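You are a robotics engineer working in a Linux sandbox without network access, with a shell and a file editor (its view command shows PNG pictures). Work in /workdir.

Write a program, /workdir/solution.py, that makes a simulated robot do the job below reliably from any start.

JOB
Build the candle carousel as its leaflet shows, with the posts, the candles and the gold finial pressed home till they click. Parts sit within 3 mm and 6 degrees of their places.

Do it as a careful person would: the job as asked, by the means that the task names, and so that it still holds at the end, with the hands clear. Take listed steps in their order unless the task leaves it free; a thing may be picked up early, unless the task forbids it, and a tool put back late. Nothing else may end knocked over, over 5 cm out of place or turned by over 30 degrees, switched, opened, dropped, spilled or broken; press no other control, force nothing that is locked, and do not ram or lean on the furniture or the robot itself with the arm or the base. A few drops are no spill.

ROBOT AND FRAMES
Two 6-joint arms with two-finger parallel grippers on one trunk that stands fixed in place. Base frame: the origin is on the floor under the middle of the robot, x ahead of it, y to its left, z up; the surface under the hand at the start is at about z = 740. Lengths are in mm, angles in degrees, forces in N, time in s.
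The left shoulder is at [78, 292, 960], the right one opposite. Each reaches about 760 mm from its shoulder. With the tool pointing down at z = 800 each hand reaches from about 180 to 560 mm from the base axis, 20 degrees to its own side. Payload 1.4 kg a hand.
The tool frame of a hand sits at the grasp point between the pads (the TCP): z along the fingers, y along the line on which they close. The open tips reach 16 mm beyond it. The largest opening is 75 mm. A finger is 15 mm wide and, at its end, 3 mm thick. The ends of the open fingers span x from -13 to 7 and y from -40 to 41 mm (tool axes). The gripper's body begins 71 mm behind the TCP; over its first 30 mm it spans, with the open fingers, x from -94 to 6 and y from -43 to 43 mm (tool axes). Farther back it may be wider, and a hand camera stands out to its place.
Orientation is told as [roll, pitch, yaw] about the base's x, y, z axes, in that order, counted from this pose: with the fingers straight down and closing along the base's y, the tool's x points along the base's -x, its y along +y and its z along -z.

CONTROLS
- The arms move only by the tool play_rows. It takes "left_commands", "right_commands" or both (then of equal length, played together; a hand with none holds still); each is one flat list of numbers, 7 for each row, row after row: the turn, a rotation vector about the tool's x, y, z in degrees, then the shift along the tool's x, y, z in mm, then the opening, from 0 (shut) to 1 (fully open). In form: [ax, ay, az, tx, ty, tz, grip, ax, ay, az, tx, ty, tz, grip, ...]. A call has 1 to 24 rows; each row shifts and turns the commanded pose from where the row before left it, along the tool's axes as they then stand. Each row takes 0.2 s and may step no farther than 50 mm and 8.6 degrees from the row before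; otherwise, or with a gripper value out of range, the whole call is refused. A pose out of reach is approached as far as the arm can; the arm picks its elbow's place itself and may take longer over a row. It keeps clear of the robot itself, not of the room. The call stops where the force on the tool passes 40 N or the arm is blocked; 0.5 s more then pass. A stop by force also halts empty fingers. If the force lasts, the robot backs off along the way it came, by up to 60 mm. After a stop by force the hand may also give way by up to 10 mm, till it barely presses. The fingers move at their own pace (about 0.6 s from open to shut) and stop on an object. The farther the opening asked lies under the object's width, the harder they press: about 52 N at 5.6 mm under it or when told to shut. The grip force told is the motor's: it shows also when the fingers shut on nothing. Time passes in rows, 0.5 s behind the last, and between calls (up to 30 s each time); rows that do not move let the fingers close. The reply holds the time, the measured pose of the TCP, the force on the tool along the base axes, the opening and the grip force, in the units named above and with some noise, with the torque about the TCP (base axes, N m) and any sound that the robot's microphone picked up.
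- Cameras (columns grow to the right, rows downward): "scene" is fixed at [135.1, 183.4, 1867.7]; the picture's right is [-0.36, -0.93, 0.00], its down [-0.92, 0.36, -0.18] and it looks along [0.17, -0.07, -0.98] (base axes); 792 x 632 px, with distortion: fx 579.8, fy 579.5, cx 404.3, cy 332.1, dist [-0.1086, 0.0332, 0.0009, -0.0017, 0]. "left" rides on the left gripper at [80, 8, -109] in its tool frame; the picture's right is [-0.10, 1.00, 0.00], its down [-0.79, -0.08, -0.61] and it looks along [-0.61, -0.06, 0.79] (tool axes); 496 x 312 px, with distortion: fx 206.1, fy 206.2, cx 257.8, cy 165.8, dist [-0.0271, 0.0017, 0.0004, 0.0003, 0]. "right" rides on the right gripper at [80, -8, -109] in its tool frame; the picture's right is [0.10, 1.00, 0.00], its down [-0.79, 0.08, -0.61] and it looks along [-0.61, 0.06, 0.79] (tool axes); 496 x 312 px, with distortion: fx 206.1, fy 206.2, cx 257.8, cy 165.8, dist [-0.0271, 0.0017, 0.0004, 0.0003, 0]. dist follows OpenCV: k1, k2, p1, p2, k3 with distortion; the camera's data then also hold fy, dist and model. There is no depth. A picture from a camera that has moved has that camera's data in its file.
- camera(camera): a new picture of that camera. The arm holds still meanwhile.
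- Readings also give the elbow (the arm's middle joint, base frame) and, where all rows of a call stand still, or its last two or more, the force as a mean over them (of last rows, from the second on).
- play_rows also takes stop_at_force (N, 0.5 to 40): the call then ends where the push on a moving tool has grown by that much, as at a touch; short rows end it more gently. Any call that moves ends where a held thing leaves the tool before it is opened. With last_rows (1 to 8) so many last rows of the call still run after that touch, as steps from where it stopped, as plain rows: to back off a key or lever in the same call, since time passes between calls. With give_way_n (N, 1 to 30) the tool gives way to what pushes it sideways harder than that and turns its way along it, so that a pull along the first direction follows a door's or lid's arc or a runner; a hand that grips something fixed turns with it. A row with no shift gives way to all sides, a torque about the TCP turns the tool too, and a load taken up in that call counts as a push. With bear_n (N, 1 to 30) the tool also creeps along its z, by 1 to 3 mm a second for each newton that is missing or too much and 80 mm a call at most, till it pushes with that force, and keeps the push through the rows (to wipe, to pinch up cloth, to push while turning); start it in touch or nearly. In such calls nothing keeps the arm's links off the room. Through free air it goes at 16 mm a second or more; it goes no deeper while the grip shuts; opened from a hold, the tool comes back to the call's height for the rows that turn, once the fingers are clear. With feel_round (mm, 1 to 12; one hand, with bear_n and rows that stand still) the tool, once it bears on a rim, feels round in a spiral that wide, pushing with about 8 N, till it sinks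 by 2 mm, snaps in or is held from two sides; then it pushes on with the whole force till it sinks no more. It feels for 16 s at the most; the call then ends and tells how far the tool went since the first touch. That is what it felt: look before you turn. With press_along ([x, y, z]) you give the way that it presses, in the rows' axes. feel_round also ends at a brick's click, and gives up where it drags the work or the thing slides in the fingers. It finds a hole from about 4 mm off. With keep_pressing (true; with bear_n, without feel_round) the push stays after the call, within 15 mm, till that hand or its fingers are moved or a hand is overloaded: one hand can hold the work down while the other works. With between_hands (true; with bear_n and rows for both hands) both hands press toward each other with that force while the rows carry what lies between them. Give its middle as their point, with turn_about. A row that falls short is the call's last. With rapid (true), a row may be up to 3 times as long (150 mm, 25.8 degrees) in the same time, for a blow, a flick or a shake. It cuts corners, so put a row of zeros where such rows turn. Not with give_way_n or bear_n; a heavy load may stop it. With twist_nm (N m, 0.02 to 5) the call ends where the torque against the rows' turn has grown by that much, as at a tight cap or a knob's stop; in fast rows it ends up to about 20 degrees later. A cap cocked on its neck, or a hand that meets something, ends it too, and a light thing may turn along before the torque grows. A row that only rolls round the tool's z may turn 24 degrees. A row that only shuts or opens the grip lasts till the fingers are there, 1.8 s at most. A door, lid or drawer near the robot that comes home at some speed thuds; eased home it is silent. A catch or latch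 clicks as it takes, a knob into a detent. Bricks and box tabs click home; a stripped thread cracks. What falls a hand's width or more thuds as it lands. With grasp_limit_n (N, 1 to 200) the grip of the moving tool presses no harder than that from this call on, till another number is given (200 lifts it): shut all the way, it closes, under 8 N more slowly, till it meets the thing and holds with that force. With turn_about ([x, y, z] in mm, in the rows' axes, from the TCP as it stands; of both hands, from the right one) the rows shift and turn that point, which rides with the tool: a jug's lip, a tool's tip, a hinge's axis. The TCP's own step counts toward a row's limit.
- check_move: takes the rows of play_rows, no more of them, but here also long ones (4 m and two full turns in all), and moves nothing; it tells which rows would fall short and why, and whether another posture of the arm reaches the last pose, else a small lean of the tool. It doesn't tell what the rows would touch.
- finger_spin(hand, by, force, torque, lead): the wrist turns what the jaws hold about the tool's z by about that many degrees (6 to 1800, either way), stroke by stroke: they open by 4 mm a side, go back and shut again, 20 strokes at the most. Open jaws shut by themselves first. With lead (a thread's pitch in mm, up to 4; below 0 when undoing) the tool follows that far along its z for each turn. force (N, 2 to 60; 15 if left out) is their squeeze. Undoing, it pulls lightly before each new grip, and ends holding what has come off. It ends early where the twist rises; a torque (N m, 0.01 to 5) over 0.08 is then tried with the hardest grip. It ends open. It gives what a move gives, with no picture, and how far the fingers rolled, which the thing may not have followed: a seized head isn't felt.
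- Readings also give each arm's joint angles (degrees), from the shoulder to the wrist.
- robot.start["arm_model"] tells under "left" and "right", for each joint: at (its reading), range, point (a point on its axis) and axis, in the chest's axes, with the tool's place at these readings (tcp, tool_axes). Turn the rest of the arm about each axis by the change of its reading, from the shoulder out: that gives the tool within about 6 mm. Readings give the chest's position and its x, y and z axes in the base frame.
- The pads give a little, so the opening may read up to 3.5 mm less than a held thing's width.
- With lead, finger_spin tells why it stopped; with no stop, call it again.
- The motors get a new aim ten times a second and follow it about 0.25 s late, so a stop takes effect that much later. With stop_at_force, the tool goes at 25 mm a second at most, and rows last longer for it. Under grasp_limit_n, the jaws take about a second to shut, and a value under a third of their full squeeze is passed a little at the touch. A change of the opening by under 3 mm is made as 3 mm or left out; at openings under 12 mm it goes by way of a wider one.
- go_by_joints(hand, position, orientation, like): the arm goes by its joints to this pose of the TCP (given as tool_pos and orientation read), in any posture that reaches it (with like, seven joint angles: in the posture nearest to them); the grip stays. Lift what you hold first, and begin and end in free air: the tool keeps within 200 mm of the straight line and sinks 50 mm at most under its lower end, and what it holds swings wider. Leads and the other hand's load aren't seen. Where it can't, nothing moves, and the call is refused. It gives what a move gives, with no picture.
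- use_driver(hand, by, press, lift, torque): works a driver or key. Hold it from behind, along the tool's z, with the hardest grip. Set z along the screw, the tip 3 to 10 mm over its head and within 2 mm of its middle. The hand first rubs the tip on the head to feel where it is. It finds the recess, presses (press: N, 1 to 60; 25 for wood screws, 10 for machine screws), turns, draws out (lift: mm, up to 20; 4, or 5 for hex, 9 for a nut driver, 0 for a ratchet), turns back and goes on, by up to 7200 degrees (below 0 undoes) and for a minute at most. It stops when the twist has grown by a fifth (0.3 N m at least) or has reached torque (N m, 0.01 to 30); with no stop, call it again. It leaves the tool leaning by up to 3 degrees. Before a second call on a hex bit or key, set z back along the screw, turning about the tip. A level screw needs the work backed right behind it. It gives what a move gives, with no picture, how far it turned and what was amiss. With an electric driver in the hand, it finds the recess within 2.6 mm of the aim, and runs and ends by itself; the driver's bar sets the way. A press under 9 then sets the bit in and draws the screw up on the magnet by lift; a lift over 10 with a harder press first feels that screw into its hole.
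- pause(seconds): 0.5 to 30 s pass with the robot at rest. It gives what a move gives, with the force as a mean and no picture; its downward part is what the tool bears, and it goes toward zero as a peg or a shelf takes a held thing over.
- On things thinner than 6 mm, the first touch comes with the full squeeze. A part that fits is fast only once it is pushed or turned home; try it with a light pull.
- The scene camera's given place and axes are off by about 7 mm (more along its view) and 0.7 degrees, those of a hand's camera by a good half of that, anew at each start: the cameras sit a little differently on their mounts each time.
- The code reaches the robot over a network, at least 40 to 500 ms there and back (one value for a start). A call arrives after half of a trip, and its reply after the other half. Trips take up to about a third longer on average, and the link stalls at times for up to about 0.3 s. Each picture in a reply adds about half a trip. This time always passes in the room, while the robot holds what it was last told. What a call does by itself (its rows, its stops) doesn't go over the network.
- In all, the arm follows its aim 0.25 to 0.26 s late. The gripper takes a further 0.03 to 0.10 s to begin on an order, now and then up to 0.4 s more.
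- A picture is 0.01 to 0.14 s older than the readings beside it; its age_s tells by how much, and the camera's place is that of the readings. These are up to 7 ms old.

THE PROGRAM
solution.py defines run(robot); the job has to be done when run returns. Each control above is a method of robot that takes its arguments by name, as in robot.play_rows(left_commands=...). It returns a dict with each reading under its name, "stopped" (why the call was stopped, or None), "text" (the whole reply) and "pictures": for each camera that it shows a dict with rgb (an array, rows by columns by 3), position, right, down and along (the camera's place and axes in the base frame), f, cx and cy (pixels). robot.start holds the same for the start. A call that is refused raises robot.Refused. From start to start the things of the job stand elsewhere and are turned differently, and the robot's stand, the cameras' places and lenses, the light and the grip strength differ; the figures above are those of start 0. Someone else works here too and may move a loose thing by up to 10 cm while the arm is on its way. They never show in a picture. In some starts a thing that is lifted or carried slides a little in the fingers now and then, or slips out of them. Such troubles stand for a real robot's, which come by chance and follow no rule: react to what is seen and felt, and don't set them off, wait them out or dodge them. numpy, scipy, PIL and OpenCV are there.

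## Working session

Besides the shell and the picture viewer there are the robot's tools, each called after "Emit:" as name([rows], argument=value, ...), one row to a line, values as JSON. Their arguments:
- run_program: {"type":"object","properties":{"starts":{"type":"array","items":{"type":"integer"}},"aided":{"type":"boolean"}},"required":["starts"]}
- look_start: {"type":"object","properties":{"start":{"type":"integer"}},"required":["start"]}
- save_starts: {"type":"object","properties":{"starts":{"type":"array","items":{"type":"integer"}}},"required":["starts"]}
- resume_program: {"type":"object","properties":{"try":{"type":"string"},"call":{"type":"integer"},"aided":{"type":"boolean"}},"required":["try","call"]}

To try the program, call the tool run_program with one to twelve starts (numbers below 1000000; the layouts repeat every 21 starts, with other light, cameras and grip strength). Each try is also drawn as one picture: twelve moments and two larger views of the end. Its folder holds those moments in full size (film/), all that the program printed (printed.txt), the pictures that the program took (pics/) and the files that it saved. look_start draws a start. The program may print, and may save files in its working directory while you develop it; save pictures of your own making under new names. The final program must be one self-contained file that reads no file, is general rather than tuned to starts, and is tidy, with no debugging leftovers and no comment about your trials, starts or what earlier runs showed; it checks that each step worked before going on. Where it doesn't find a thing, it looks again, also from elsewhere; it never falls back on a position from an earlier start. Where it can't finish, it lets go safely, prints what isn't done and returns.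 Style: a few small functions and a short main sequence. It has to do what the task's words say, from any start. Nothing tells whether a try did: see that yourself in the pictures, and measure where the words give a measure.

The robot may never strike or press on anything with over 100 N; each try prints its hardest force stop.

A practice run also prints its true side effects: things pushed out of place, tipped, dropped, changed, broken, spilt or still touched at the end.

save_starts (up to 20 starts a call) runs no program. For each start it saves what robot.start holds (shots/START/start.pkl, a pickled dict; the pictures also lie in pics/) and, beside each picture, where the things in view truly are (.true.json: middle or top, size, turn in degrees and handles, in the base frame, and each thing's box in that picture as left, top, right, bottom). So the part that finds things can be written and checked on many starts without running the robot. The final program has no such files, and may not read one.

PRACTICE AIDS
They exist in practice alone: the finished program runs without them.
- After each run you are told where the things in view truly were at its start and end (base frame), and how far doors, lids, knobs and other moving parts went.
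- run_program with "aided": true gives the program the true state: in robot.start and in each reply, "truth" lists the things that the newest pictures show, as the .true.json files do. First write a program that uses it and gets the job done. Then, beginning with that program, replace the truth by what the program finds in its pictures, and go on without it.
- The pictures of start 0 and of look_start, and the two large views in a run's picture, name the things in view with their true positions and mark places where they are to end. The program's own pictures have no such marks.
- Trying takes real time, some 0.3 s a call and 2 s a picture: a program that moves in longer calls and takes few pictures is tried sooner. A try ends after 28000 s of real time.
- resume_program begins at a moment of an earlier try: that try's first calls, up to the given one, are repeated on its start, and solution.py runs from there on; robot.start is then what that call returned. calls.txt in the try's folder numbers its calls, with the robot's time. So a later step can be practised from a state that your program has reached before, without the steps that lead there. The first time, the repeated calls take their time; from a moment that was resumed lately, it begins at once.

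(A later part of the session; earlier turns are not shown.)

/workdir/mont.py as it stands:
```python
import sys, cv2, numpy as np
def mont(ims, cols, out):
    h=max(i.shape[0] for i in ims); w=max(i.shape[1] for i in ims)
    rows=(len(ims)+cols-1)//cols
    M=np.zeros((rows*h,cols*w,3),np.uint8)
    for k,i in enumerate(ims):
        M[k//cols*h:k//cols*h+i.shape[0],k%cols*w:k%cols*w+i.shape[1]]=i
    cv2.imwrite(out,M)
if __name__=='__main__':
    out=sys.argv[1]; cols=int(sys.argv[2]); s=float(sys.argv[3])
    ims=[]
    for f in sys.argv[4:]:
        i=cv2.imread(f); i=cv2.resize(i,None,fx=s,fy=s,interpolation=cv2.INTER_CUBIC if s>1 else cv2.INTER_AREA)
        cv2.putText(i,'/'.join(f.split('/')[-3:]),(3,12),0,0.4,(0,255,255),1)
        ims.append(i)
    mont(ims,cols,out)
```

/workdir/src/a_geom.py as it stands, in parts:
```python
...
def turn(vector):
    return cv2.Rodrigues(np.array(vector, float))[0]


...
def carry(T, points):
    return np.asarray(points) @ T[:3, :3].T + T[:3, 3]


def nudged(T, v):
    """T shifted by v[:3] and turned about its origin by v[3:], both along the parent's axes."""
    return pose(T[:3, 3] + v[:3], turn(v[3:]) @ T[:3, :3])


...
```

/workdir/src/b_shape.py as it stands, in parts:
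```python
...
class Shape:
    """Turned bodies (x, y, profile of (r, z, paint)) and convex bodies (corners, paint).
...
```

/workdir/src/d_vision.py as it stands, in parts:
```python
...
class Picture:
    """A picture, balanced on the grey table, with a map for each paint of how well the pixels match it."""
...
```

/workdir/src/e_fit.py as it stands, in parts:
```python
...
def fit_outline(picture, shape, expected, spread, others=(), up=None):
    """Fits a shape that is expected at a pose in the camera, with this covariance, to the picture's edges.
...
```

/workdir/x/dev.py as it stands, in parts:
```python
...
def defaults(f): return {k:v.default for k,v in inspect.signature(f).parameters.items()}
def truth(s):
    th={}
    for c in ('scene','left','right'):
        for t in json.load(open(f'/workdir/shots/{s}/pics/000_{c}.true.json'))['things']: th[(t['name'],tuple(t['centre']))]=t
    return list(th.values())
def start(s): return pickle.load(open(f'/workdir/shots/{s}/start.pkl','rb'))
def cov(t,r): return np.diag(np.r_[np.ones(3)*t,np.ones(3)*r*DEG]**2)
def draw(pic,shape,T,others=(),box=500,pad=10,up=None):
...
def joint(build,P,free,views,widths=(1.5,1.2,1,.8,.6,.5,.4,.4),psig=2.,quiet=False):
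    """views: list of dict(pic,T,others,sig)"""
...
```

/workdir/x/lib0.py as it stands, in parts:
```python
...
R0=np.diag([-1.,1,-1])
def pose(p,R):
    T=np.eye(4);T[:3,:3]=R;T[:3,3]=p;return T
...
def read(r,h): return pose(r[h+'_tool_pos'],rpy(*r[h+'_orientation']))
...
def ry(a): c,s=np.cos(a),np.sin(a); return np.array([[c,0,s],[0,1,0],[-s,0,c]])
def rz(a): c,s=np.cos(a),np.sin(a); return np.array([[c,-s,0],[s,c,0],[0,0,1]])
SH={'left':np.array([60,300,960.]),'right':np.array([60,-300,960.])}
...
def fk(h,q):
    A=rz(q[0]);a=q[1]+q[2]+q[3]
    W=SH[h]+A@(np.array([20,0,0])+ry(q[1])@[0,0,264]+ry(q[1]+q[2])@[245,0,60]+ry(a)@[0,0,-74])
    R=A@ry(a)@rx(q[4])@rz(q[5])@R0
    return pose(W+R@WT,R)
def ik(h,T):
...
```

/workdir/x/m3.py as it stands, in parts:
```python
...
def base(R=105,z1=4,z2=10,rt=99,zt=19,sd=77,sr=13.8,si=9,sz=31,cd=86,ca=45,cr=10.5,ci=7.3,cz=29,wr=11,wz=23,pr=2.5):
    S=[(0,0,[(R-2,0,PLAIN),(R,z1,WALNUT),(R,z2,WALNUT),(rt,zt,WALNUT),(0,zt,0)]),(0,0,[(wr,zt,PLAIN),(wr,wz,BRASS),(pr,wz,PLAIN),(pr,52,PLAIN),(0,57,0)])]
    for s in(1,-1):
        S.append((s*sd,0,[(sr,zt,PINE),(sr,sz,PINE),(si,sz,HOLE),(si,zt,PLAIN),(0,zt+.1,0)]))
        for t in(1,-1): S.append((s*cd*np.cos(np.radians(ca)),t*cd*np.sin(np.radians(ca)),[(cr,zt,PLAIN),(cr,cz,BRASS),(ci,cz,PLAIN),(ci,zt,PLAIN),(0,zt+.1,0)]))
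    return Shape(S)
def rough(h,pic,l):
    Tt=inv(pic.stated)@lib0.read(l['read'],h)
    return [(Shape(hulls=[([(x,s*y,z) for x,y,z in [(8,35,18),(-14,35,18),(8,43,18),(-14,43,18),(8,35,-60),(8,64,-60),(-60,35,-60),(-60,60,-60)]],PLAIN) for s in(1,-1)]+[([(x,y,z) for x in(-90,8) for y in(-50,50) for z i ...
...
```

Emit:
run_program(starts=[1,23,36], aided=true)

```text
start 1: the program ran to its end; ended at 176 s after 160 calls; force stops 0; side effects: none; picture: runs/006_start1/film.png
truly, at the start (base frame, mm): carousel base middle [507.0, 104.0, 768.0], turned -86.0 degrees; carousel turntable middle [522.0, 398.0, 829.0], turned -73.0 degrees; wooden fir tree middle [304.0, 239.0, 771.0], turned 144.0 degrees; wooden toadstool middle [363.0, 376.0, 763.0], turned -91.0 degrees; wooden toadstool middle [530.0, 300.0, 763.0], turned 96.0 degrees; green bridge middle [295.0, 86.0, 747.0], turned 103.0 degrees; carousel fan wheel middle [337.0, -223.0, 752.0], turned -93.0 degrees; turned post middle [531.0, -162.0, 818.0], turned -75.0 degrees; turned post middle [547.0, -220.0, 818.0], turned -75.0 degrees; red carousel candle middle [458.0, -120.0, 778.0], turned -75.0 degrees; red carousel candle middle [473.0, -178.0, 778.0], turned -75.0 degrees; red carousel candle middle [489.0, -236.0, 778.0], turned -75.0 degrees; red carousel candle middle [516.0, -104.0, 778.0], turned -75.0 degrees; gold finial middle [363.0, 254.0, 751.0], turned 90.0 degrees; drilled storage block middle [502.0, -170.0, 751.0], turned -75.0 degrees
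truly, at the end (base frame, mm): carousel base middle [525.0, 155.0, 768.0], turned -85.0 degrees; carousel turntable middle [522.0, 398.0, 829.0], turned -73.0 degrees; wooden fir tree middle [304.0, 239.0, 771.0], turned 144.0 degrees; wooden toadstool middle [530.0, 300.0, 763.0], turned 96.0 degrees; green bridge middle [295.0, 86.0, 747.0], turned 103.0 degrees; carousel fan wheel middle [337.0, -223.0, 752.0], turned -93.0 degrees; turned post middle [531.0, -162.0, 818.0], turned -75.0 degrees; turned post middle [547.0, -220.0, 818.0], turned -75.0 degrees; red carousel candle middle [458.0, -120.0, 778.0], turned -75.0 degrees; red carousel candle middle [473.0, -178.0, 778.0], turned -75.0 degrees; red carousel candle middle [489.0, -236.0, 778.0], turned -75.0 degrees; red carousel candle middle [516.0, -104.0, 778.0], turned -75.0 degrees; gold finial middle [363.0, 254.0, 751.0], turned 90.0 degrees; drilled storage block middle [502.0, -170.0, 751.0], turned -75.0 degrees

start 23: the program ran to its end; ended at 198 s after 160 calls; force stops 0; side effects: none; picture: runs/006_start23/film.png
truly, at the start (base frame, mm): carousel base middle [489.0, 36.0, 768.0], turned -93.0 degrees; carousel turntable middle [562.0, 237.0, 829.0], turned -68.0 degrees; wooden fir tree middle [382.0, 192.0, 771.0], turned -48.0 degrees; wooden toadstool middle [385.0, 447.0, 763.0], turned -74.0 degrees; wooden toadstool middle [597.0, 373.0, 763.0], turned 144.0 degrees; green bridge middle [306.0, 27.0, 747.0], turned 107.0 degrees; carousel fan wheel middle [372.0, -201.0, 752.0], turned -33.0 degrees; turned post middle [596.0, -223.0, 818.0], turned -82.0 degrees; turned post middle [605.0, -282.0, 818.0], turned -82.0 degrees; red carousel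 candle middle [528.0, -172.0, 778.0], turned -82.0 degrees; red carousel candle middle [537.0, -232.0, 778.0], turned -82.0 degrees; red carousel candle middle [546.0, -291.0, 778.0], turned -82.0 degrees; red carousel candle middle [588.0, -164.0, 778.0], turned -82.0 degrees; gold finial middle [311.0, 339.0, 751.0], turned 166.0 degrees; drilled storage block middle [567.0, -227.0, 751.0], turned -82.0 degrees
truly, at the end (base frame, mm): carousel base middle [489.0, 36.0, 768.0], turned -93.0 degrees; carousel turntable middle [562.0, 237.0, 829.0], turned -68.0 degrees; wooden fir tree middle [382.0, 192.0, 771.0], turned -48.0 degrees; wooden toadstool middle [597.0, 373.0, 763.0], turned 144.0 degrees; green bridge middle [306.0, 27.0, 747.0], turned 107.0 degrees; carousel fan wheel middle [372.0, -201.0, 752.0], turned -33.0 degrees; turned post middle [596.0, -223.0, 818.0], turned -82.0 degrees; turned post middle [605.0, -282.0, 818.0], turned -82.0 degrees; red carousel candle middle [528.0, -172.0, 778.0], turned -82.0 degrees; red carousel candle middle [537.0, -232.0, 778.0], turned -82.0 degrees; red carousel candle middle [546.0, -291.0, 778.0], turned -82.0 degrees; red carousel candle middle [588.0, -164.0, 778.0], turned -82.0 degrees; gold finial middle [311.0, 339.0, 751.0], turned 166.0 degrees; drilled storage block middle [567.0, -227.0, 751.0], turned -82.0 degrees

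start 36: the program ran to its end; ended at 177 s after 160 calls; force stops 0; side effects: none; picture: runs/006_start36/film.png
truly, at the start (base frame, mm): carousel base middle [530.0, 78.0, 768.0], turned -101.0 degrees; carousel turntable middle [475.0, 316.0, 829.0], turned 86.0 degrees; wooden fir tree middle [301.0, 323.0, 771.0], turned 51.0 degrees; wooden toadstool middle [472.0, 466.0, 763.0], turned 161.0 degrees; wooden toadstool middle [336.0, 249.0, 763.0], turned -119.0 degrees; green bridge middle [318.0, 99.0, 747.0], turned 77.0 degrees; carousel fan wheel middle [364.0, -225.0, 752.0], turned -40.0 degrees; turned post middle [598.0, -190.0, 818.0], turned -106.0 degrees; turned post middle [580.0, -247.0, 818.0], turned -106.0 degrees; red carousel candle middle [557.0, -115.0, 778.0], turned -106.0 degrees; red carousel candle middle [540.0, -173.0, 778.0], turned -106.0 degrees; red carousel candle middle [523.0, -230.0, 778.0], turned -106.0 degrees; red carousel candle middle [615.0, -132.0, 778.0], turned -106.0 degrees; gold finial middle [390.0, 299.0, 751.0], turned 95.0 degrees; drilled storage block middle [569.0, -181.0, 751.0], turned -106.0 degrees
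truly, at the end (base frame, mm): carousel base middle [530.0, 78.0, 768.0], turned -101.0 degrees; carousel turntable middle [475.0, 316.0, 829.0], turned 86.0 degrees; wooden fir tree middle [301.0, 323.0, 771.0], turned 51.0 degrees; wooden toadstool middle [472.0, 466.0, 763.0], turned 161.0 degrees; wooden toadstool middle [336.0, 249.0, 763.0], turned -119.0 degrees; green bridge middle [318.0, 99.0, 747.0], turned 77.0 degrees; carousel fan wheel middle [364.0, -225.0, 752.0], turned -40.0 degrees; turned post middle [598.0, -190.0, 818.0], turned -106.0 degrees; turned post middle [580.0, -247.0, 818.0], turned -106.0 degrees; red carousel candle middle [557.0, -115.0, 778.0], turned -106.0 degrees; red carousel candle middle [540.0, -173.0, 778.0], turned -106.0 degrees; red carousel candle middle [523.0, -230.0, 778.0], turned -106.0 degrees; red carousel candle middle [615.0, -132.0, 778.0], turned -106.0 degrees; gold finial middle [390.0, 299.0, 751.0], turned 95.0 degrees; drilled storage block middle [569.0, -181.0, 751.0], turned -106.0 degrees
: [[1.0, 0.0, 0.0], [0.0, 1.0, 0.0], [0.0, 0.0, 1.0]]
: [[1.0, 0.0, 0.0], [0.0, 1.0, 0.0], [0.0, 0.0, 1.0]]
```

```bash
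cd /workdir; cat runs/006_start*/printed.txt | cut -c1-200 | head; cat > x/m5.py <<'E'
from m3 import *
P=pickle.load(open('/workdir/x/basefit.pkl','rb'))[0];sh=base(**P)
out={}
for s in(1,23,36):
    log=pickle.load(open(f'/workdir/runs/006_start{s}/log.pkl','rb'));b=log[0]['base']
    TBs=[pose(b['centre'][:2]+[740],rz(b['yaw']*DEG))]+([pose([525,155,740],rz(-85*DEG))] if s==1 else [])
    D=[];E={h:np.eye(4) for h in('left','right')}
    for i,l in enumerate(log):
        p=Picture(l['pic']);oth=rough(l['h'],p,l);best=None
        for k,TB in enumerate(TBs):
          for Ek in (np.eye(4),E[l['h']]):
            r=fit_outline(p,sh,Ek@inv(p.stated)@TB,cov(12,3),oth)
            if r:
                sc=r[3]-.002*np.linalg.norm(gap(inv(p.stated)@TB,r[0])[:3])
                if best is None or sc>best[0]: best=(sc,k,r)
        _,k,r=best
        if r[3]>.7: E[l['h']]=r[0]@inv(inv(p.stated)@TBs[k])
        D.append(dict(i=i,h=l['h'],tag=l['tag'],k=k,T=r[0],info=r[1],found=r[3],stated=p.stated,read=l['read'],cmd=l['cmd']))
    out[s]=(TBs,D)
    print(s,''.join(str(d['k']) for d in D),[(d['i'],round(d['found'],2)) for d in D if d['found']<.75])
    for a,b in zip(D,D[1:]):
        if a['tag']=='quick':
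            g=gap(a['stated'],b['stated']);g2=gap(TBs[0]@inv(a['T']),TBs[0]@inv(b['T']));n=np.linalg.norm
            print('  read %.1f %.1f true %.1f %.1f'%(n(g[:3]),n(g[3:])/DEG,n(g2[:3]),n(g2[3:])/DEG),end=';')
    print()
pickle.dump(out,open('/workdir/x/cal.pkl','wb'))
E
python3 x/m5.py
cat > x/m6.py <<'E'
from dev import *
import lib0
from scipy.optimize import least_squares
out=pickle.load(open('/workdir/x/cal.pkl','rb'))
U=np.array([1,1,1,DEG,DEG,DEG])
def lever(q):
    a=q[1]+q[2]+q[3];T=lib0.fk('left',np.r_[0,q[1:]]);g=(T@[-44,0,-110,1])[0]-80
    e=264*np.sin(q[1]);w=e+(lib0.ry(q[1]+q[2])@[245,0,60])[0]
    return np.array([0,(1.0*e*.5+1.5*(e+w)/2+1.4*g)/1000,(1.5*(w-e)/2+1.4*(g-e))/1000,1.4*(g-w)/1000,1.1*(T@[-44,0,-110,1]-T@[-44,0,-166,1])[1]/1000,0])
for s,(TBs,DD) in out.items():
  for h in('left','right'):
    D=[d for d in DD if d['h']==h and d['tag']=='still' and d['found']>.7]
    Ms=[inv(lib0.read(d['read'],h))@d['stated'] for d in D];M=nudged(Ms[0],np.median([gap(Ms[0],m) for m in Ms],0))
    Q=[lib0.ik(h,d['stated']@inv(M)) for d in D]
    for mode in (0,1):
      def res(v,all=False):
        r=[]
        for d,q in zip(D,Q):
            Tt=lib0.fk(h,q+v[:6]*DEG+mode*v[15:21]*DEG*lever(q));TB=TBs[d['k']];TB=nudged(TB,np.array([v[12],v[13],0,0,0,v[14]*DEG]))
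            g=gap(Tt,TB@inv(d['T'])@inv(nudged(M,v[6:12]*U)));r.append(np.r_[g[:3],g[3:]/DEG*4])
        return np.array(r) if all else np.r_[np.ravel(r),v[:6]/3*.5,v[6:9]/4*.5,v[9:12]/.4*.5,v[12:15]/.3*.5,v[15:21]/5*.5]
      r=least_squares(res,np.zeros(21),loss='soft_l1');e=res(r.x,True)/[1,1,1,4,4,4];print(s,h,r.x[:12],r.x[16:20]*mode,'rms',np.sqrt((e**2).mean(0)))
E
python3 x/m6.py
```

```text
: [[1.0, 0.0, 0.0], [0.0, 1.0, 0.0], [0.0, 0.0, 1.0]]
: [[1.0, 0.0, 0.0], [0.0, 1.0, 0.0], [0.0, 0.0, 1.0]]
1 0000111111111111111111111111111111111111111111111111 [(8, np.float64(0.71)), (15, np.float64(0.73)), (36, np.float64(0.56)), (40, np.float64(0.7)), (47, np.float64(0.73)), (48, np.float64(0.57))]
  read 0.7 0.1 true 0.8 0.1;  read 0.3 0.0 true 0.2 0.0;  read 0.1 0.0 true 0.6 0.1;  read 0.1 0.0 true 0.1 0.0;  read 0.0 0.0 true 0.4 0.0;  read 0.0 0.0 true 0.2 0.0;  read 0.2 0.0 true 0.2 0.1;  read 0.1 0.0 true 0.2 0.1;
23 0000000000000000000000000000000000000000000000000000 [(14, np.float64(0.71)), (22, np.float64(0.66))]
  read 0.2 0.0 true 0.3 0.0;  read 0.1 0.0 true 0.4 0.1;  read 0.1 0.0 true 0.2 0.1;  read 0.2 0.0 true 0.3 0.1;  read 0.1 0.0 true 0.8 0.1;  read 0.1 0.0 true 0.1 0.0;  read 0.1 0.0 true 0.3 0.0;  read 0.0 0.0 true 0.2 0.0;
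36 0000000000000000000000000000000000000000000000000000 [(17, np.float64(0.72)), (36, np.float64(0.69))]
  read 0.1 0.0 true 0.2 0.0;  read 0.1 0.0 true 0.8 0.1;  read 1.3 0.5 true 7.7 2.8;  read 0.1 0.0 true 0.4 0.1;  read 0.1 0.0 true 0.3 0.0;  read 0.1 0.1 true 0.4 0.1;  read 0.3 0.0 true 0.6 0.0;  read 0.1 0.0 true 0.2 0.0;
1 left [-1.97 -0.49  0.75 -4.07  4.01 -3.35 -2.11 -0.31  1.29  0.01 -0.13  0.04] [0. 0. 0. 0.] rms [0.94 0.85 0.67 0.11 0.13 0.27]
1 left [-1.99 -1.06  0.8  -4.21  3.96 -3.41 -1.98 -0.45  1.06 -0.02 -0.11  0.05] [ 0.34  0.54 -0.88  1.16] rms [0.97 0.88 0.64 0.11 0.13 0.26]
1 right [-0.8   1.04 -0.76  3.64 -0.81 -2.37 -6.12  4.48 12.47  0.24  0.22 -0.04] [0. 0. 0. 0.] rms [0.86 0.86 1.04 0.09 0.12 0.12]
1 right [-1.01  2.29 -4.44  3.91 -0.65 -2.2  -6.2   4.72 13.14  0.36  0.22 -0.05] [-0.63  4.47  2.85  1.49] rms [0.86 0.81 0.83 0.13 0.14 0.12]
23 left [ 0.27  0.4   0.78  3.64  0.44 -3.64 -1.79 -3.37  5.82  0.24 -0.35  0.11] [0. 0. 0. 0.] rms [0.92 1.01 0.95 0.13 0.15 0.17]
23 left [ 0.44  2.66 -0.74  3.96  0.47 -3.29 -1.9  -2.9   5.64  0.22 -0.35  0.1 ] [-1.25  0.23  4.15  2.57] rms [0.82 1.12 0.66 0.14 0.21 0.16]
23 right [-2.09  0.3   0.83  1.17  4.13 -1.86 -5.27 -1.53  9.19  0.14 -0.31  0.07] [0. 0. 0. 0.] rms [0.64 0.75 0.74 0.1  0.15 0.17]
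23 right [-2.11 -0.27 -2.85  1.53  4.12 -1.85 -5.1  -1.54 10.89  0.11 -0.34  0.07] [ 0.57  5.57  1.26 -3.32] rms [0.59 0.65 0.67 0.13 0.1  0.18]
36 left [ 0.35  0.93 -0.27  5.11  0.64  2.14 -4.07  2.75  8.47  0.22  0.18 -0.11] [0. 0. 0. 0.] rms [1.33 0.95 1.28 0.15 0.2  0.17]
36 left [ 0.44  2.3   0.62  5.26  0.62  2.26 -4.19  2.88  8.68  0.18  0.19 -0.11] [-0.78 -3.07  5.21  2.54] rms [1.23 1.01 0.99 0.2  0.21 0.17]
36 right [-1.    1.62 -1.22  4.03  0.95  2.98 -5.84  0.39 15.88  0.21 -0.51 -0.05] [0. 0. 0. 0.] rms [0.85 1.02 0.98 0.08 0.11 0.12]
36 right [-1.2   2.61 -3.69  4.23  1.07  3.17 -6.03  0.5  16.6   0.28 -0.5  -0.06] [-0.43  2.49  5.08  2.09] rms [0.84 0.95 0.93 0.13 0.12 0.12]
```

```bash
cd /workdir; cat > x/m7.py <<'E'
from dev import *
import lib0
from scipy.optimize import least_squares
out=pickle.load(open('/workdir/x/cal.pkl','rb'))
U=np.array([1,1,1,DEG,DEG,DEG]);X,Y,Z=lib0.rx,lib0.ry,lib0.rz
def fk(h,q,L,B):
    A=turn(B[3:]*DEG)@Z(q[0]);a=q[1]+q[2]+q[3]
    W=lib0.SH[h]+B[:3]+A@(np.array([20,0,0])+Y(q[1])@[0,0,264+L[0]]+Y(q[1]+q[2])@[245+L[1],0,60]+Y(a)@[0,0,-74-L[2]])
    R=A@Y(a)@X(q[4])@Z(q[5])@lib0.R0
    return pose(W+R@lib0.WT,R)
def lever(q):
    T=lib0.fk('left',np.r_[0,q[1:]]);c=T@[-44,0,-110,1];g=c[0]-80
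    e=264*np.sin(q[1]);w=e+(lib0.ry(q[1]+q[2])@[245,0,60])[0];a=q[1]+q[2]+q[3]
    return np.array([0,(1.0*e*.5+1.5*(e+w)/2+1.4*g)/1000,(1.5*(w-e)/2+1.4*(g-e))/1000,1.4*(g-w)/1000,-1.1*56*np.sin(q[4])*np.cos(a)/1000,0])
G=dict(off=(6,3),mt=(3,3),mr=(3,.4),tb=(3,.3),sag=(6,3),link=(3,2),bp=(3,5),br=(3,.7),back=(6,.3),gsign=(6,.3),scale=(6,.5),dz=(1,3))
data=[]
for s,(TBs,DD) in out.items():
  for h in('left','right'):
    D=[d for d in DD if d['h']==h and d['tag']=='still' and d['found']>.7]
    Ms=[inv(lib0.read(d['read'],h))@d['stated'] for d in D];M=nudged(Ms[0],np.median([gap(Ms[0],m) for m in Ms],0))
    Q=[lib0.ik(h,d['stated']@inv(M)) for d in D];Qc=[lib0.ik(h,d['cmd']) for d in D]
    data.append((s,h,TBs,D,M,Q,[lever(q) for q in Q],[np.sign(b-a) for a,b in zip([Q[0]]+Q,Q)]))
def run(use,show=()):
  tot=[];par=[]
  for s,h,TBs,D,M,Q,LV,SG in data:
    ks=['off','mt','mr','tb']+use;n=np.cumsum([0]+[G[k][0] for k in ks]);sg=np.concatenate([[G[k][1]]*G[k][0] for k in ks])
    def un(v):
        p={k:np.zeros(G[k][0]) for k in G};p.update({k:v[a:b] for k,a,b in zip(ks,n,n[1:])});return p
    def res(v,all=False):
        r=[];p=un(v);Mi=inv(nudged(M,np.r_[p['mt'],p['mr']*DEG]))
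        for d,q,lv,sn in zip(D,Q,LV,SG):
            Tt=fk(h,q+(p['off']+p['sag']*lv+p['back']*sn+p['gsign']*np.tanh(lv*100)+p['scale']*q)*DEG,p['link'],np.r_[p['bp'],p['br']]);TB=nudged(TBs[d['k']],np.array([*p['tb'][:2],p['dz'][0],0,0,p['tb'][2]*DEG]))
            C=TB@inv(d['T']);g=gap(Tt,C@Mi)
            e=carry(Tt@inv(Mi)@d['T'],[0,0,25])-carry(TB,[0,0,25]);r.append(np.r_[e,g[3:]/DEG*3])
        return np.array(r) if all else np.r_[np.ravel(r),v/sg*.5]
    r=least_squares(res,np.zeros(n[-1]),loss='soft_l1',max_nfev=12);tot.append(res(r.x,True)/[1,1,1,3,3,3]);par.append(un(r.x))
  e=np.vstack(tot);print(use,'rms',np.sqrt((e**2).mean(0)))
  for k in show: print('  ',k,*[p[k].round(1 if k not in('back','gsign') else 2) for p in par])
run([]);run(['sag'],['sag']);run(['back'],['back']);run(['link'],['link']);run(['bp','br'],['bp','br','mt']);run(['scale'],['scale']);run(['back','sag','dz'],['back','sag','dz','mt']);run(['back','bp','br','link','sag'],['bp','br','link','mt'])
E
time python3 x/m7.py
```

```text
[] rms [1.16 1.3  0.93 0.13 0.16 0.18]
['sag'] rms [1.04 1.17 0.7  0.17 0.18 0.18]
   sag [-0.   0.9  1.9 -1.5  6.   0. ] [ 0.  -1.2  0.1  0.5 -2.9  0. ] [-0.  -1.4  0.3  6.3 -8.9  0. ] [0.  0.4 3.1 3.3 2.2 0. ] [ 0.  -1.  -2.   5.5 -4.8  0. ] [ 0.  -1.3 -0.1  0.1 -2.8  0. ]
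['back'] rms [1.05 0.95 1.04 0.16 0.15 0.16]
   back [-0.09  0.03 -0.03  0.07 -0.   -0.02] [-0.18 -0.08 -0.01 -0.04 -0.02  0.02] [-0.15 -0.05  0.04  0.01 -0.05 -0.05] [-0.29 -0.04 -0.01  0.02 -0.08 -0.07] [-0.2  -0.1  -0.07 -0.07 -0.13 -0.03] [-0.14 -0.05 -0.01 -0.03 -0.04 -0.06]
['link'] rms [1.03 1.14 0.95 0.14 0.16 0.18]
   link [-5.2 -6.3  1.4] [-0.2  4.5 -0.4] [ 1.6  8.4 -6.6] [-0.9  1.  -4.8] [ 0.4  4.  -5.2] [-0.9  2.4  0.6]
['bp', 'br'] rms [1.46 1.91 1.06 0.21 0.22 0.17]
   bp [-13.    3.5  -0.7] [1.3 1.2 0.4] [ 9.3 -4.8 -1.1] [ 8.7 -7.6 -2.3] [ 7.5 -2.9 -0.2] [2.9 2.1 0.2]
   br [-0.3 -0.3 -0.3] [-0.2  0.3 -0.6] [ 0.3 -1.4  0.3] [-0.8 -0.3 -0.1] [-0.5 -2.1  0.3] [ 0.7 -0.7 -0.6]
   mt [-2.5 -0.4  1.6] [-1.9  0.7  0.5] [-2.4 -0.9  3.8] [-5.3 -1.9  8.2] [-6.   0.4  5.7] [-3.8 -0.   3. ]
['scale'] rms [0.83 0.97 0.69 0.19 0.19 0.22]
   scale [ 0.1 -0.  -0.8 -0.3 -0.4  0.1] [-1.7 -0.9  0.1 -0.2 -0.2 -0.1] [-2.  -1.7 -0.  -0.1  0.2 -0.2] [-1.  -0.5 -0.4 -0.4 -0.4  0. ] [-1.4 -1.3 -0.1 -0.3  0.2 -0.2] [-1.4 -0.7  0.1 -0.3  0.  -0.1]
['back', 'sag', 'dz'] rms [1.38 1.32 1.08 0.25 0.32 0.16]
   back [-0.11 -0.02 -0.02 -0.02 -0.   -0.01] [-0.2  -0.1  -0.04 -0.13  0.02  0.01] [-0.17 -0.02  0.05  0.02 -0.06 -0.07] [-0.19 -0.01 -0.   -0.03 -0.08 -0.06] [-0.23 -0.06 -0.05 -0.04 -0.15 -0.04] [-0.21 -0.06  0.01 -0.01  0.06 -0.05]
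   sag [ 0.   1.6  1.4 -0.8  3.5  0. ] [-0.   0.8 -0.1  0.1 -0.1  0. ] [ 0.  -2.1  2.2  3.9 -5.4  0. ] [0.  0.3 3.3 1.6 2.1 0. ] [ 0.  -1.7 -0.2  2.8 -3.6  0. ] [-0.  -0.3 -0.4  0.  -0.7  0. ]
   dz [13.3] [-0.2] [-7.3] [4.] [-7.] [-0.5]
   mt [-2.6 -0.2 -4.3] [-1.1  0.4  0.3] [-1.9 -3.5  5.4] [-3.9 -1.   6.5] [-4.4  2.8  8.5] [-3.9 -0.2  2.7]
['back', 'bp', 'br', 'link', 'sag'] rms [0.9  0.99 0.72 0.16 0.16 0.13]
   bp [-7.7  0.8 -2.9] [2.3 1.9 0.3] [ 3.7 -1.8  0.2] [ 0.7  0.2 -0. ] [ 6.2 -2.3 -0.3] [10.7  5.5 -1.8]
   br [-0.2 -0.2 -0.2] [ 0.  -0.5 -0.4] [ 0.6 -0.9  0.4] [-0.4  0.5 -1.1] [-0.3 -1.7  0.3] [-0.5 -0.3 -0.1]
   link [-3.3 -2.9  0.8] [0.3 2.2 0.4] [0.4 2.4 0. ] [-0.1  0.6  0.1] [-0.2  1.7  1. ] [-2.7 -1.2 -0.7]
   mt [-2.9  0.1 -3.4] [-2.9  1.4  2.3] [-2.5 -0.3  1.7] [-1.1 -0.1  0.4] [-5.7  0.8  5. ] [-4.2 -0.7 10.8]
real	0m28.558s
user	0m28.481s
sys	0m0.036s
```

```bash
cd /workdir; python3 - <<'E'
s=open('x/m7.py').read()
s=s[:s.index('def run(use')]+'''
ks=list(G);n=np.cumsum([0]+[G[k][0] for k in ks]);SL={k:slice(a,b) for k,a,b in zip(ks,n,n[1:])}
LIN=[]
for s,h,TBs,D,M,Q,LV,SG in data:
    def res(v):
        r=[];p={k:v[SL[k]] for k in ks};Mn=nudged(M,np.r_[p['mt'],p['mr']*DEG])
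        for d,q,lv,sn in zip(D,Q,LV,SG):
            Tt=fk(h,q+(p['off']+p['sag']*lv+p['back']*sn+p['gsign']*np.tanh(lv*100)+p['scale']*q)*DEG,p['link'],np.r_[p['bp'],p['br']]);TB=nudged(TBs[d['k']],np.array([*p['tb'][:2],p['dz'][0],0,0,p['tb'][2]*DEG]))
            r.append(gap(d['T'],inv(Tt@Mn)@TB))
        return np.ravel(r)
    v=np.zeros(n[-1]);C0=[np.linalg.inv(d['info']) for d in D]
    from scipy.linalg import block_diag
    for it in range(3):
        r=res(v);J=np.array([(res(v+e*1e-2)-r)/1e-2 for e in np.eye(len(v))]).T
        if it==2: break
        W=np.linalg.inv(block_diag(*C0)*2);A=J[:,:12];v[:12]-=np.linalg.solve(A.T@W@A+np.eye(12)/4,A.T@W@r+v[:12]/4)
    y=J@v-r;Jq=[J[6*i:6*i+6,:6] for i in range(len(D))];LIN.append((y,J,C0,Jq))
def ml(sig,play,cs,mean={},show=()):
    tot=0;par=[];E=[]
    S=np.concatenate([np.ones(G[k][0])*sig.get(k,0) for k in ks])**2;mu=np.concatenate([np.ones(G[k][0])*mean.get(k,0) for k in ks])
    for y,J,C0,Jq in LIN:
        N=block_diag(*[c*cs+j*play**2@j.T for c,j in zip(C0,Jq)]);K=N+J*S@J.T;y=y-J@mu;a=np.linalg.solve(K,y);tot+=.5*(y@a+np.linalg.slogdet(K)[1]);par.append(mu+S*(J.T@a));E.append((N@a).reshape(-1,6))
    if show:
        print('  rms',np.sqrt((np.vstack(E)**2).mean(0))/U)
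        for k in show: print('  ',k,*[p[SL[k]].round(2 if k in('back','mr','tb') else 1) for p in par])
    return tot
from scipy.optimize import minimize
def opt(use,means=(),show=()):
    base=dict(off=2.5,mt=3,mr=.3,tb=.3);m=np.cumsum([0]+[G[k][0] for k in means])
    def un(x): return dict(base,**{k:np.exp(a) for k,a in zip(use,x[7:])}),np.exp(x[:6]),np.exp(x[6]),{k:x[7+len(use):][a:b] for k,a,b in zip(means,m,m[1:])}
    x0=np.r_[np.log([.1]*6+[1]+[G[k][1] for k in use]),np.zeros(m[-1])]
    r=minimize(lambda x:ml(*un(x)),x0,method='L-BFGS-B',options=dict(maxiter=25));a=un(r.x)
    print(use,means,round(r.fun,1),{k:round(float(a[0][k]),2) for k in use},'play',a[1],'cs',round(a[2],2),a[3]);ml(*a,show=show)
opt([]);opt(['back'],['back']);opt(['back','sag'],['back','sag']);opt(['back','sag','link','bp','br','scale','dz','gsign'],['back','sag','dz'],['off','mt','mr','sag','bp','br','link','scale','gsign','dz'])
'''
open('x/m7.py','w').write(s)
E
time python3 x/m7.py
```

```text
[] () -1269.0 {} play [0.22 0.13 0.24 0.09 0.   0.18] cs 1.2 {}
['back'] ['back'] -1319.0 {'back': 0.04} play [0.12 0.12 0.21 0.08 0.12 0.12] cs 1.39 {'back': array([-0.18, -0.04,  0.03, -0.02, -0.03, -0.05])}
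['back', 'sag'] ['back', 'sag'] -1422.4 {'back': 0.01, 'sag': 8.98} play [0.1  0.05 0.06 0.07 0.05 0.09] cs 1.62 {'back': array([-0.18, -0.03, -0.01, -0.03, -0.08, -0.04]), 'sag': array([ 0.  , -0.03,  0.02,  0.11, -0.13,  0.  ])}
['back', 'sag', 'link', 'bp', 'br', 'scale', 'dz', 'gsign'] ['back', 'sag', 'dz'] -1959.7 {'back': 0.0, 'sag': 0.76, 'link': 5.27, 'bp': 19.3, 'br': 0.69, 'scale': 0.08, 'dz': 3.08, 'gsign': 0.14} play [0.05 0.04 0.07 0.06 0.01 0.09] cs 0.16 {'back': array([-0.16, -0.04, -0.01, -0.01, -0.07, -0.03]), 'sag': array([ 0.  ,  0.  , -0.05,  0.29,  0.  ,  0.  ]), 'dz': array([0.09])}
  rms [0.46 0.71 0.35 0.09 0.11 0.09]
   off [-1.2  0.6 -0.3 -3.4  3.9 -3.5] [ 0.2  0.5 -0.3  4.1 -0.5 -2.7] [ 0.4  0.7  0.   4.5 -0.4 -3.4] [-0.7 -0.   0.3  1.7  4.8 -2.1] [-0.2  1.5 -0.6  6.   0.3  2.3] [-0.7  0.8 -0.3  4.2  1.5  2.7]
   mt [-3.7  0.  -5.2] [-4.2  2.3  2.1] [-1.7 -1.8 -0.7] [-3.9 -1.8  1.3] [-4.3  4.   1.1] [-3.7 -1.3  4.5]
   mr [ 0.01 -0.07  0.04] [ 0.09  0.15 -0.  ] [ 0.47 -0.55  0.09] [-0.01 -0.44  0.07] [ 0.39  0.01 -0.11] [ 0.09 -0.61 -0.  ]
   sag [ 0.   0.3 -0.3  0.4  0.1  0. ] [ 0.  -0.   0.1  0.5 -0.   0. ] [ 0.   0.2 -0.1  0.9  0.1  0. ] [0.  0.3 0.3 0.7 0.1 0. ] [ 0.  -0.1 -0.7  0.2 -0.1  0. ] [ 0.   0.1  0.2  0.5 -0.1  0. ]
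   bp [-10.3  -6.   -9.4] [ 25.2   4.4 -14. ] [ 21.8  -4.6 -12.7] [16.3 -5.7 -8.3] [ 27.4   1.1 -14.3] [ 22.6  10.  -11.9]
   br [-0.4 -1.  -0.1] [-0.1 -0.7  0. ] [ 0.6 -1.   0. ] [-0.5 -0.6 -0.1] [ 0.3 -0.7 -0. ] [-0.4 -0.7 -0.1]
   link [-3.9 -3.  -2.4] [-4.2 -4.8 -3.4] [-2.9 -2.8 -4.3] [-3.  -3.7  0.1] [-3.4 -4.4 -5.4] [-5.3 -6.  -1.9]
   scale [-0.1  0.  -0.   0.  -0.  -0. ] [-0.   0.   0.  -0.   0.  -0.1] [-0.   0.   0.  -0.1 -0.  -0. ] [-0.  0.  0. -0. -0. -0.] [ 0.   0.   0.  -0.1  0.  -0. ] [-0. -0.  0. -0.  0. -0.]
   gsign [ 0.   0.  -0.   0.2  0.1  0. ] [ 0.   0.  -0.   0.   0.1  0. ] [0.  0.  0.  0.1 0.1 0. ] [ 0.  -0.   0.   0.1  0.1  0. ] [ 0.   0.  -0.   0.1  0.1  0. ] [ 0.   0.  -0.   0.   0.1  0. ]
   dz [0.3] [0.5] [0.4] [0.3] [0.5] [0.4]
real	0m8.385s
user	0m8.221s
sys	0m0.098s
```

```bash
cd /workdir; cat > x/m8.py <<'E'
from m3 import *
def base(R0=104,R=105.5,z1=3,R2=105.5,z2=8,r3=103.5,z3=14,rt=100.5,zt=18,sd=78,sr=14,si=9.1,sz=31,cx=58,cy=62,cr=10.7,ci=7.3,cz=29,wr=12,wz=23,pr=2.5):
    S=[(0,0,[(R0,0,WALNUT),(R,z1,WALNUT),(R2,z2,WALNUT),(r3,z3,WALNUT),(rt,zt,WALNUT),(0,zt,0)]),(0,0,[(wr,zt,PLAIN),(wr,wz,BRASS),(pr,wz,PLAIN),(pr,52,PLAIN),(0,57,0)])]
    for s in(1,-1):
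        S.append((s*sd,0,[(sr,zt,PINE),(sr,sz,PINE),(si,sz,PLAIN),(si,zt,PLAIN),(0,zt+.1,0)]))
        for t in(1,-1): S.append((s*cx,t*cy,[(cr,zt,PLAIN),(cr,cz,BRASS),(ci,cz,PLAIN),(ci,zt,PLAIN),(0,zt+.1,0)]))
    return Shape(S)
if __name__=='__main__':
    out=pickle.load(open('/workdir/x/cal.pkl','rb'));V=[]
    for s,(TBs,D) in out.items():
        lg=pickle.load(open(f'/workdir/runs/006_start{s}/log.pkl','rb'))
        for d in D:
            if d['found']>.7 and d['tag']=='still':
                l=lg[d['i']];p=Picture(l['pic']);T=d['T'].copy();T[:3,3]*=1.013;V.append(dict(pic=p,T=T,others=rough(l['h'],p,l),d=d))
    P=joint(base,defaults(base),'R0 R R2 r3 rt sr si sz cx cy cr ci cz wr wz'.split(),V[::2],widths=(1.5,1.2,1,.8,.6,.5,.4,.4))
    for v in V:
        r=fit_outline(v['pic'],base(**P),v['T'],cov(4,1),v['others']);v['d'].update(T=r[0],info=r[1],found=r[3]);v['T']=r[0]
    pickle.dump(out,open('/workdir/x/cal2.pkl','wb'));pickle.dump(P,open('/workdir/x/baseP.pkl','wb'))
    V.sort(key=lambda v:(inv(v['T'])[2,3]/np.linalg.norm(v['T'][:3,3])))
    ims=[]
    for v in (V[0],V[2],V[40],V[-1]):
        im=draw(v['pic'],base(**P),v['T'],v['others'],box=900);ims.append(im[:520])
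    mont(ims,2,'/workdir/v/a.png')
E
python3 x/m8.py; sed -i 's/cal.pkl/cal2.pkl/' x/m7.py; python3 x/m7.py
```

```text
rms 0.232 found 0.86 R0=104.19 R=105.91 R2=106.11 r3=103.25 rt=100.38 sr=14.02 si=9.06 sz=31.05 cx=57.95 cy=62.04 cr=10.75 ci=7.17 cz=28.54 wr=11.88 wz=22.60
[] () -1306.7 {} play [0.2  0.06 0.27 0.08 0.03 0.17] cs 1.31 {}
['back'] ['back'] -1360.6 {'back': 0.04} play [0.1  0.05 0.23 0.06 0.12 0.11] cs 1.47 {'back': array([-0.16, -0.01,  0.09,  0.02, -0.02, -0.05])}
['back', 'sag'] ['back', 'sag'] -1446.5 {'back': 0.02, 'sag': 9.37} play [0.08 0.03 0.08 0.06 0.05 0.09] cs 1.73 {'back': array([-0.16, -0.02,  0.02, -0.01, -0.06, -0.04]), 'sag': array([ 0.  , -0.02,  0.01,  0.08, -0.12,  0.  ])}
['back', 'sag', 'link', 'bp', 'br', 'scale', 'dz', 'gsign'] ['back', 'sag', 'dz'] -1965.9 {'back': 0.0, 'sag': 0.6, 'link': 0.8, 'bp': 17.32, 'br': 0.73, 'scale': 0.04, 'dz': 2.99, 'gsign': 0.13} play [0.05 0.04 0.07 0.07 0.01 0.1 ] cs 0.15 {'back': array([-0.16, -0.02,  0.  , -0.  , -0.06, -0.03]), 'sag': array([ 0.  ,  0.14, -0.13,  0.34, -0.03,  0.  ]), 'dz': array([0.1])}
  rms [0.49 0.75 0.36 0.11 0.1  0.09]
   off [-1.3 -0.3 -0.1 -3.3  3.9 -3.6] [ 0.3  0.3  0.2  3.9 -0.5 -2.8] [ 0.5  0.   0.7  4.6 -0.4 -3.5] [-0.7  0.1  0.2  1.8  4.7 -2.1] [-0.2  0.6 -0.   6.   0.3  2.2] [-0.6  1.  -0.3  4.2  1.5  2.6]
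   mt [-2.2  0.  -5.1] [-2.3  2.2  2.7] [-0.4 -1.9 -2.1] [-2.5 -1.7  1.6] [-2.9  3.9  0.1] [-2.4 -1.2  6.5]
   mr [ 0.01 -0.06  0.05] [ 0.1   0.11 -0.  ] [ 0.46 -0.54  0.09] [-0.   -0.42  0.07] [ 0.35 -0.   -0.11] [ 0.1  -0.59 -0.01]
   sag [ 0.   0.6 -0.2  0.3  0.1  0. ] [ 0.   0.1 -0.   0.5 -0.1  0. ] [ 0.   0.5 -0.1  0.8 -0.   0. ] [0.  0.3 0.1 0.6 0.  0. ] [ 0.   0.3 -0.6  0.6 -0.   0. ] [ 0.   0.1  0.   0.5 -0.1  0. ]
   bp [-15.   -3.6  -6.5] [18.7 -2.9 -8.2] [ 18.2  -2.7 -10. ] [ 10.8 -10.1  -5.9] [ 22.8   3.1 -10.7] [14.4  2.5 -7.6]
   br [-0.4 -0.8 -0.1] [-0.1 -0.7  0. ] [ 0.4 -1.4  0. ] [-0.5 -0.6 -0.1] [ 0.1 -0.9 -0. ] [-0.3 -0.8 -0.1]
   link [-0.   0.3 -0.1] [-0.4 -0.4 -0.4] [ 0.7  0.6 -0.2] [ 0.2 -0.1  0.1] [ 0.3 -0.5 -0.7] [-0.6 -0.7 -0.4]
   scale [-0.  0. -0.  0. -0. -0.] [-0. -0.  0. -0.  0. -0.] [-0.  0.  0. -0. -0. -0.] [-0.  0.  0. -0. -0. -0.] [ 0.  0.  0. -0.  0. -0.] [-0. -0.  0. -0.  0. -0.]
   gsign [ 0.  -0.  -0.   0.1  0.1  0. ] [0.  0.  0.  0.  0.1 0. ] [0.  0.  0.  0.1 0.1 0. ] [0.  0.  0.  0.  0.1 0. ] [ 0.   0.  -0.   0.2  0.1  0. ] [ 0.   0.  -0.   0.   0.1  0. ]
   dz [0.3] [0.3] [0.4] [0.3] [0.4] [0.3]
```

View /workdir/v/a.png

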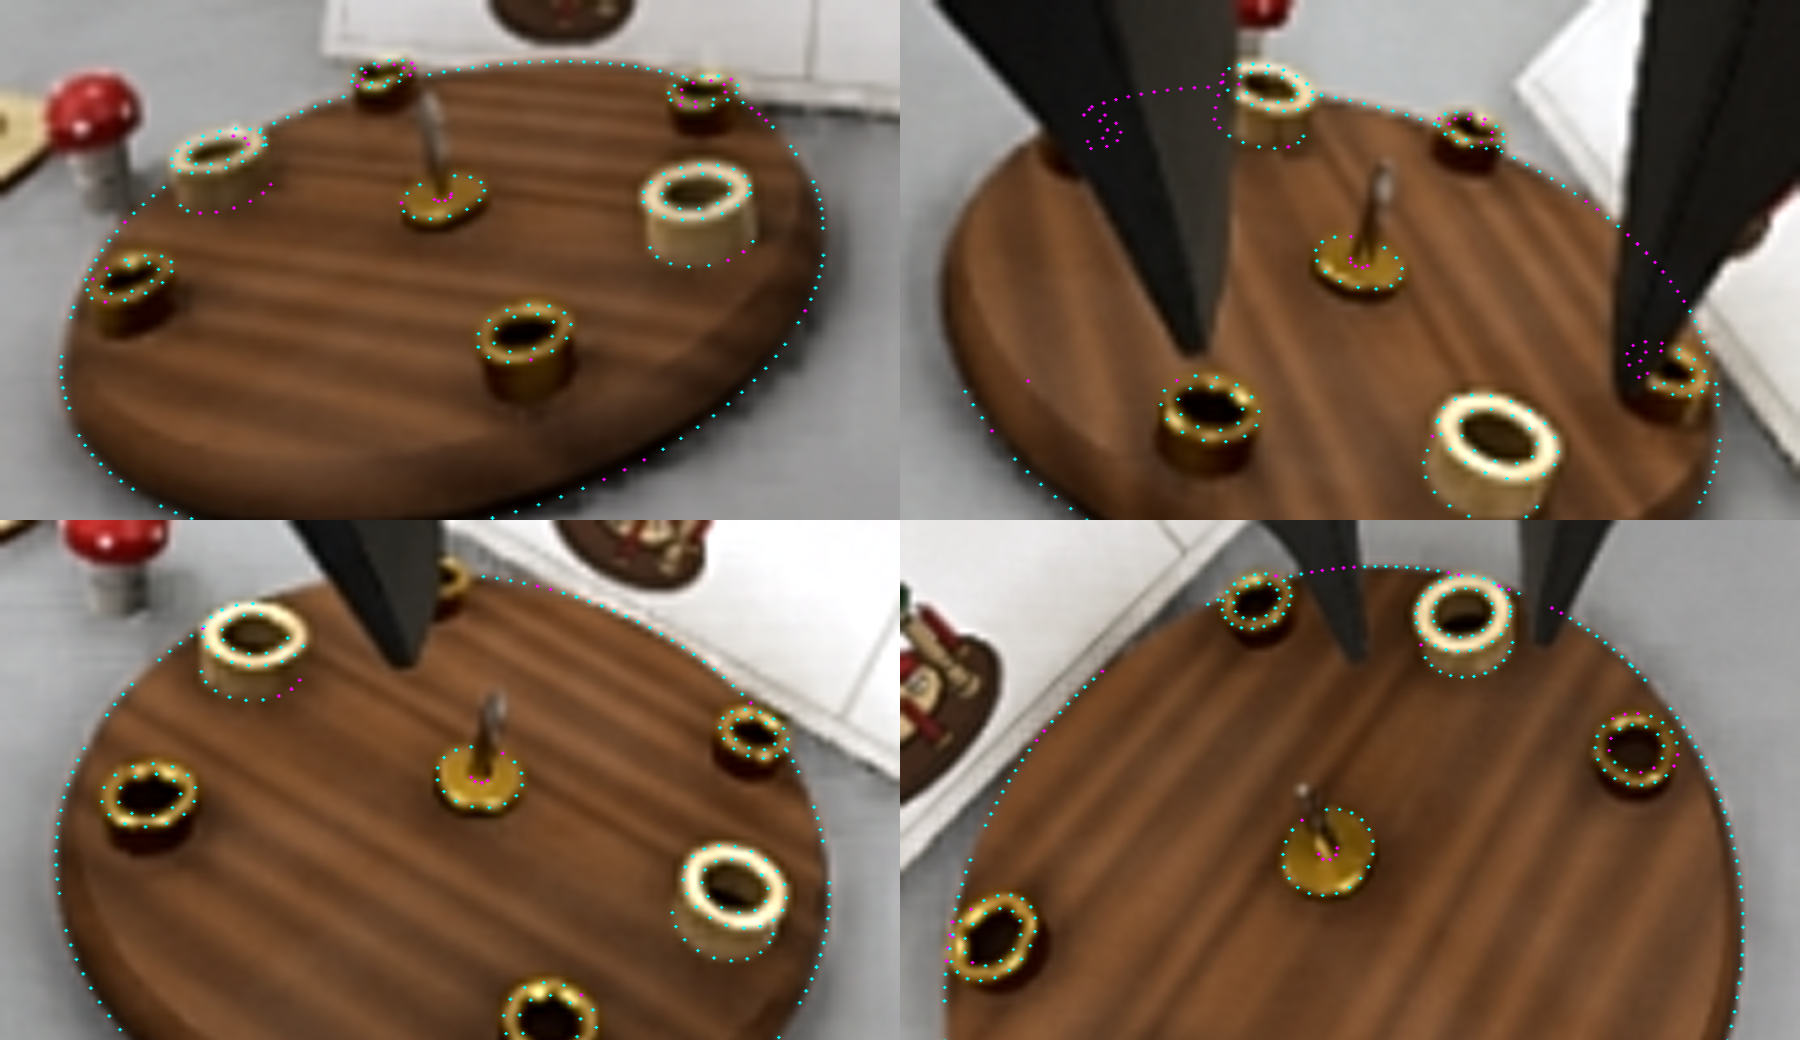

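```bash
cd /workdir
cat > x/m9.py <<'E'
from dev import *
import lib0
out=pickle.load(open('/workdir/x/cal2.pkl','rb'))
for s,(TBs,DD) in out.items():
  for h in('left','right'):
    D=[d for d in DD if d['h']==h and d['tag']=='still']
    Ms=[inv(lib0.read(d['read'],h))@d['stated'] for d in D];M=nudged(Ms[0],np.median([gap(Ms[0],m) for m in Ms],0))
    Q=np.array([lib0.ik(h,d['stated']@inv(M)) for d in D]);Qc=np.array([lib0.ik(h,d['cmd']) for d in D]);e=(Qc-Q)[1:]/DEG
    sg=[]
    for a,b in zip(D,D[1:]):
        g=gap(a['cmd'],b['cmd']);q=lib0.ik(h,nudged(a['cmd'],g*.93));sg.append(np.zeros(6) if q is None else (lib0.ik(h,b['cmd'])-q)/DEG)
    sg=np.array(sg);print(s,h,' | '.join('%.2f(%.2f) %.2f(%.2f)'%(e[sg[:,j]>.15,j].mean(),e[sg[:,j]>.15,j].std(),e[sg[:,j]<-.15,j].mean(),e[sg[:,j]<-.15,j].std()) for j in range(6)))
E
python3 x/m9.py 2>/dev/null
```

```text
1 left 0.30(0.08) -0.20(0.07) | 0.56(0.60) -0.83(0.16) | 0.41(0.28) -0.81(0.34) | 0.35(0.24) -0.43(0.30) | 0.27(0.13) -0.57(0.26) | 0.36(0.15) -0.46(0.20)
1 right 0.11(0.05) -0.23(0.11) | 0.58(0.50) -1.03(0.23) | 0.46(0.46) -0.43(0.61) | 0.27(0.33) -0.38(0.26) | 0.23(0.14) -0.51(0.14) | 0.31(0.14) -0.48(0.08)
23 left 0.35(0.14) -0.10(0.16) | 1.00(0.41) -0.80(0.28) | 0.50(0.30) -0.75(0.78) | 0.35(0.63) -0.64(0.30) | 0.12(0.15) -0.77(0.23) | 0.42(0.11) -0.66(0.19)
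23 right 0.25(0.07) -0.31(0.16) | 1.02(0.41) -0.77(0.34) | 0.19(0.63) -1.06(0.68) | 0.86(0.32) -0.15(0.46) | 0.44(0.11) -0.38(0.14) | 0.54(0.19) -0.36(0.07)
36 left 0.41(0.08) -0.18(0.11) | 0.94(0.38) -0.89(0.54) | 0.47(0.34) -0.79(0.60) | 1.32(2.16) -0.56(0.30) | 0.14(0.18) -0.70(0.23) | 0.36(0.12) -0.43(0.10)
36 right 0.06(0.04) -0.27(0.07) | 0.54(0.41) -1.05(0.21) | 0.49(0.35) -0.28(0.40) | 0.05(0.30) -0.62(0.16) | 0.48(0.12) -0.48(0.13) | 0.53(0.18) -0.39(0.15)
```

```bash
cd /workdir; cat > x/f1.py <<'E'
from dev import *
import lib0
lg=pickle.load(open('/workdir/runs/006_start36/log.pkl','rb'));ims=[]
for o in (75,22.5):
    L=[l for l in lg if l['h']=='left' and abs(l['read']['left_opening']-o)<2];print(len(L),[l['read']['left_opening'] for l in L])
    im=np.mean([l['pic']['rgb'] for l in L],0);im=(np.clip(im/200,0,1)**.55*255).astype(np.uint8)[115:,90:440,::-1]
    im=cv2.resize(im,None,fx=4,fy=4,interpolation=cv2.INTER_CUBIC)
    for x in range(100,440,20): cv2.line(im,((x-90)*4+2,0),((x-90)*4+2,8),(0,0,255));cv2.putText(im,str(x),((x-90)*4-10,20),0,.4,(0,0,255))
    for y in range(120,312,20): cv2.line(im,(0,(y-115)*4+2),(8,(y-115)*4+2),(0,0,255));cv2.putText(im,str(y),(10,(y-115)*4+6),0,.4,(0,0,255))
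    ims.append(im)
mont(ims,1,'/workdir/v/a.png')
E
python3 x/f1.py
```

```text
9 [75.1, 75.1, 75.1, 75.1, 75.1, 75.1, 75.1, 75.1, 75.1]
3 [23.0, 23.0, 23.0]
```

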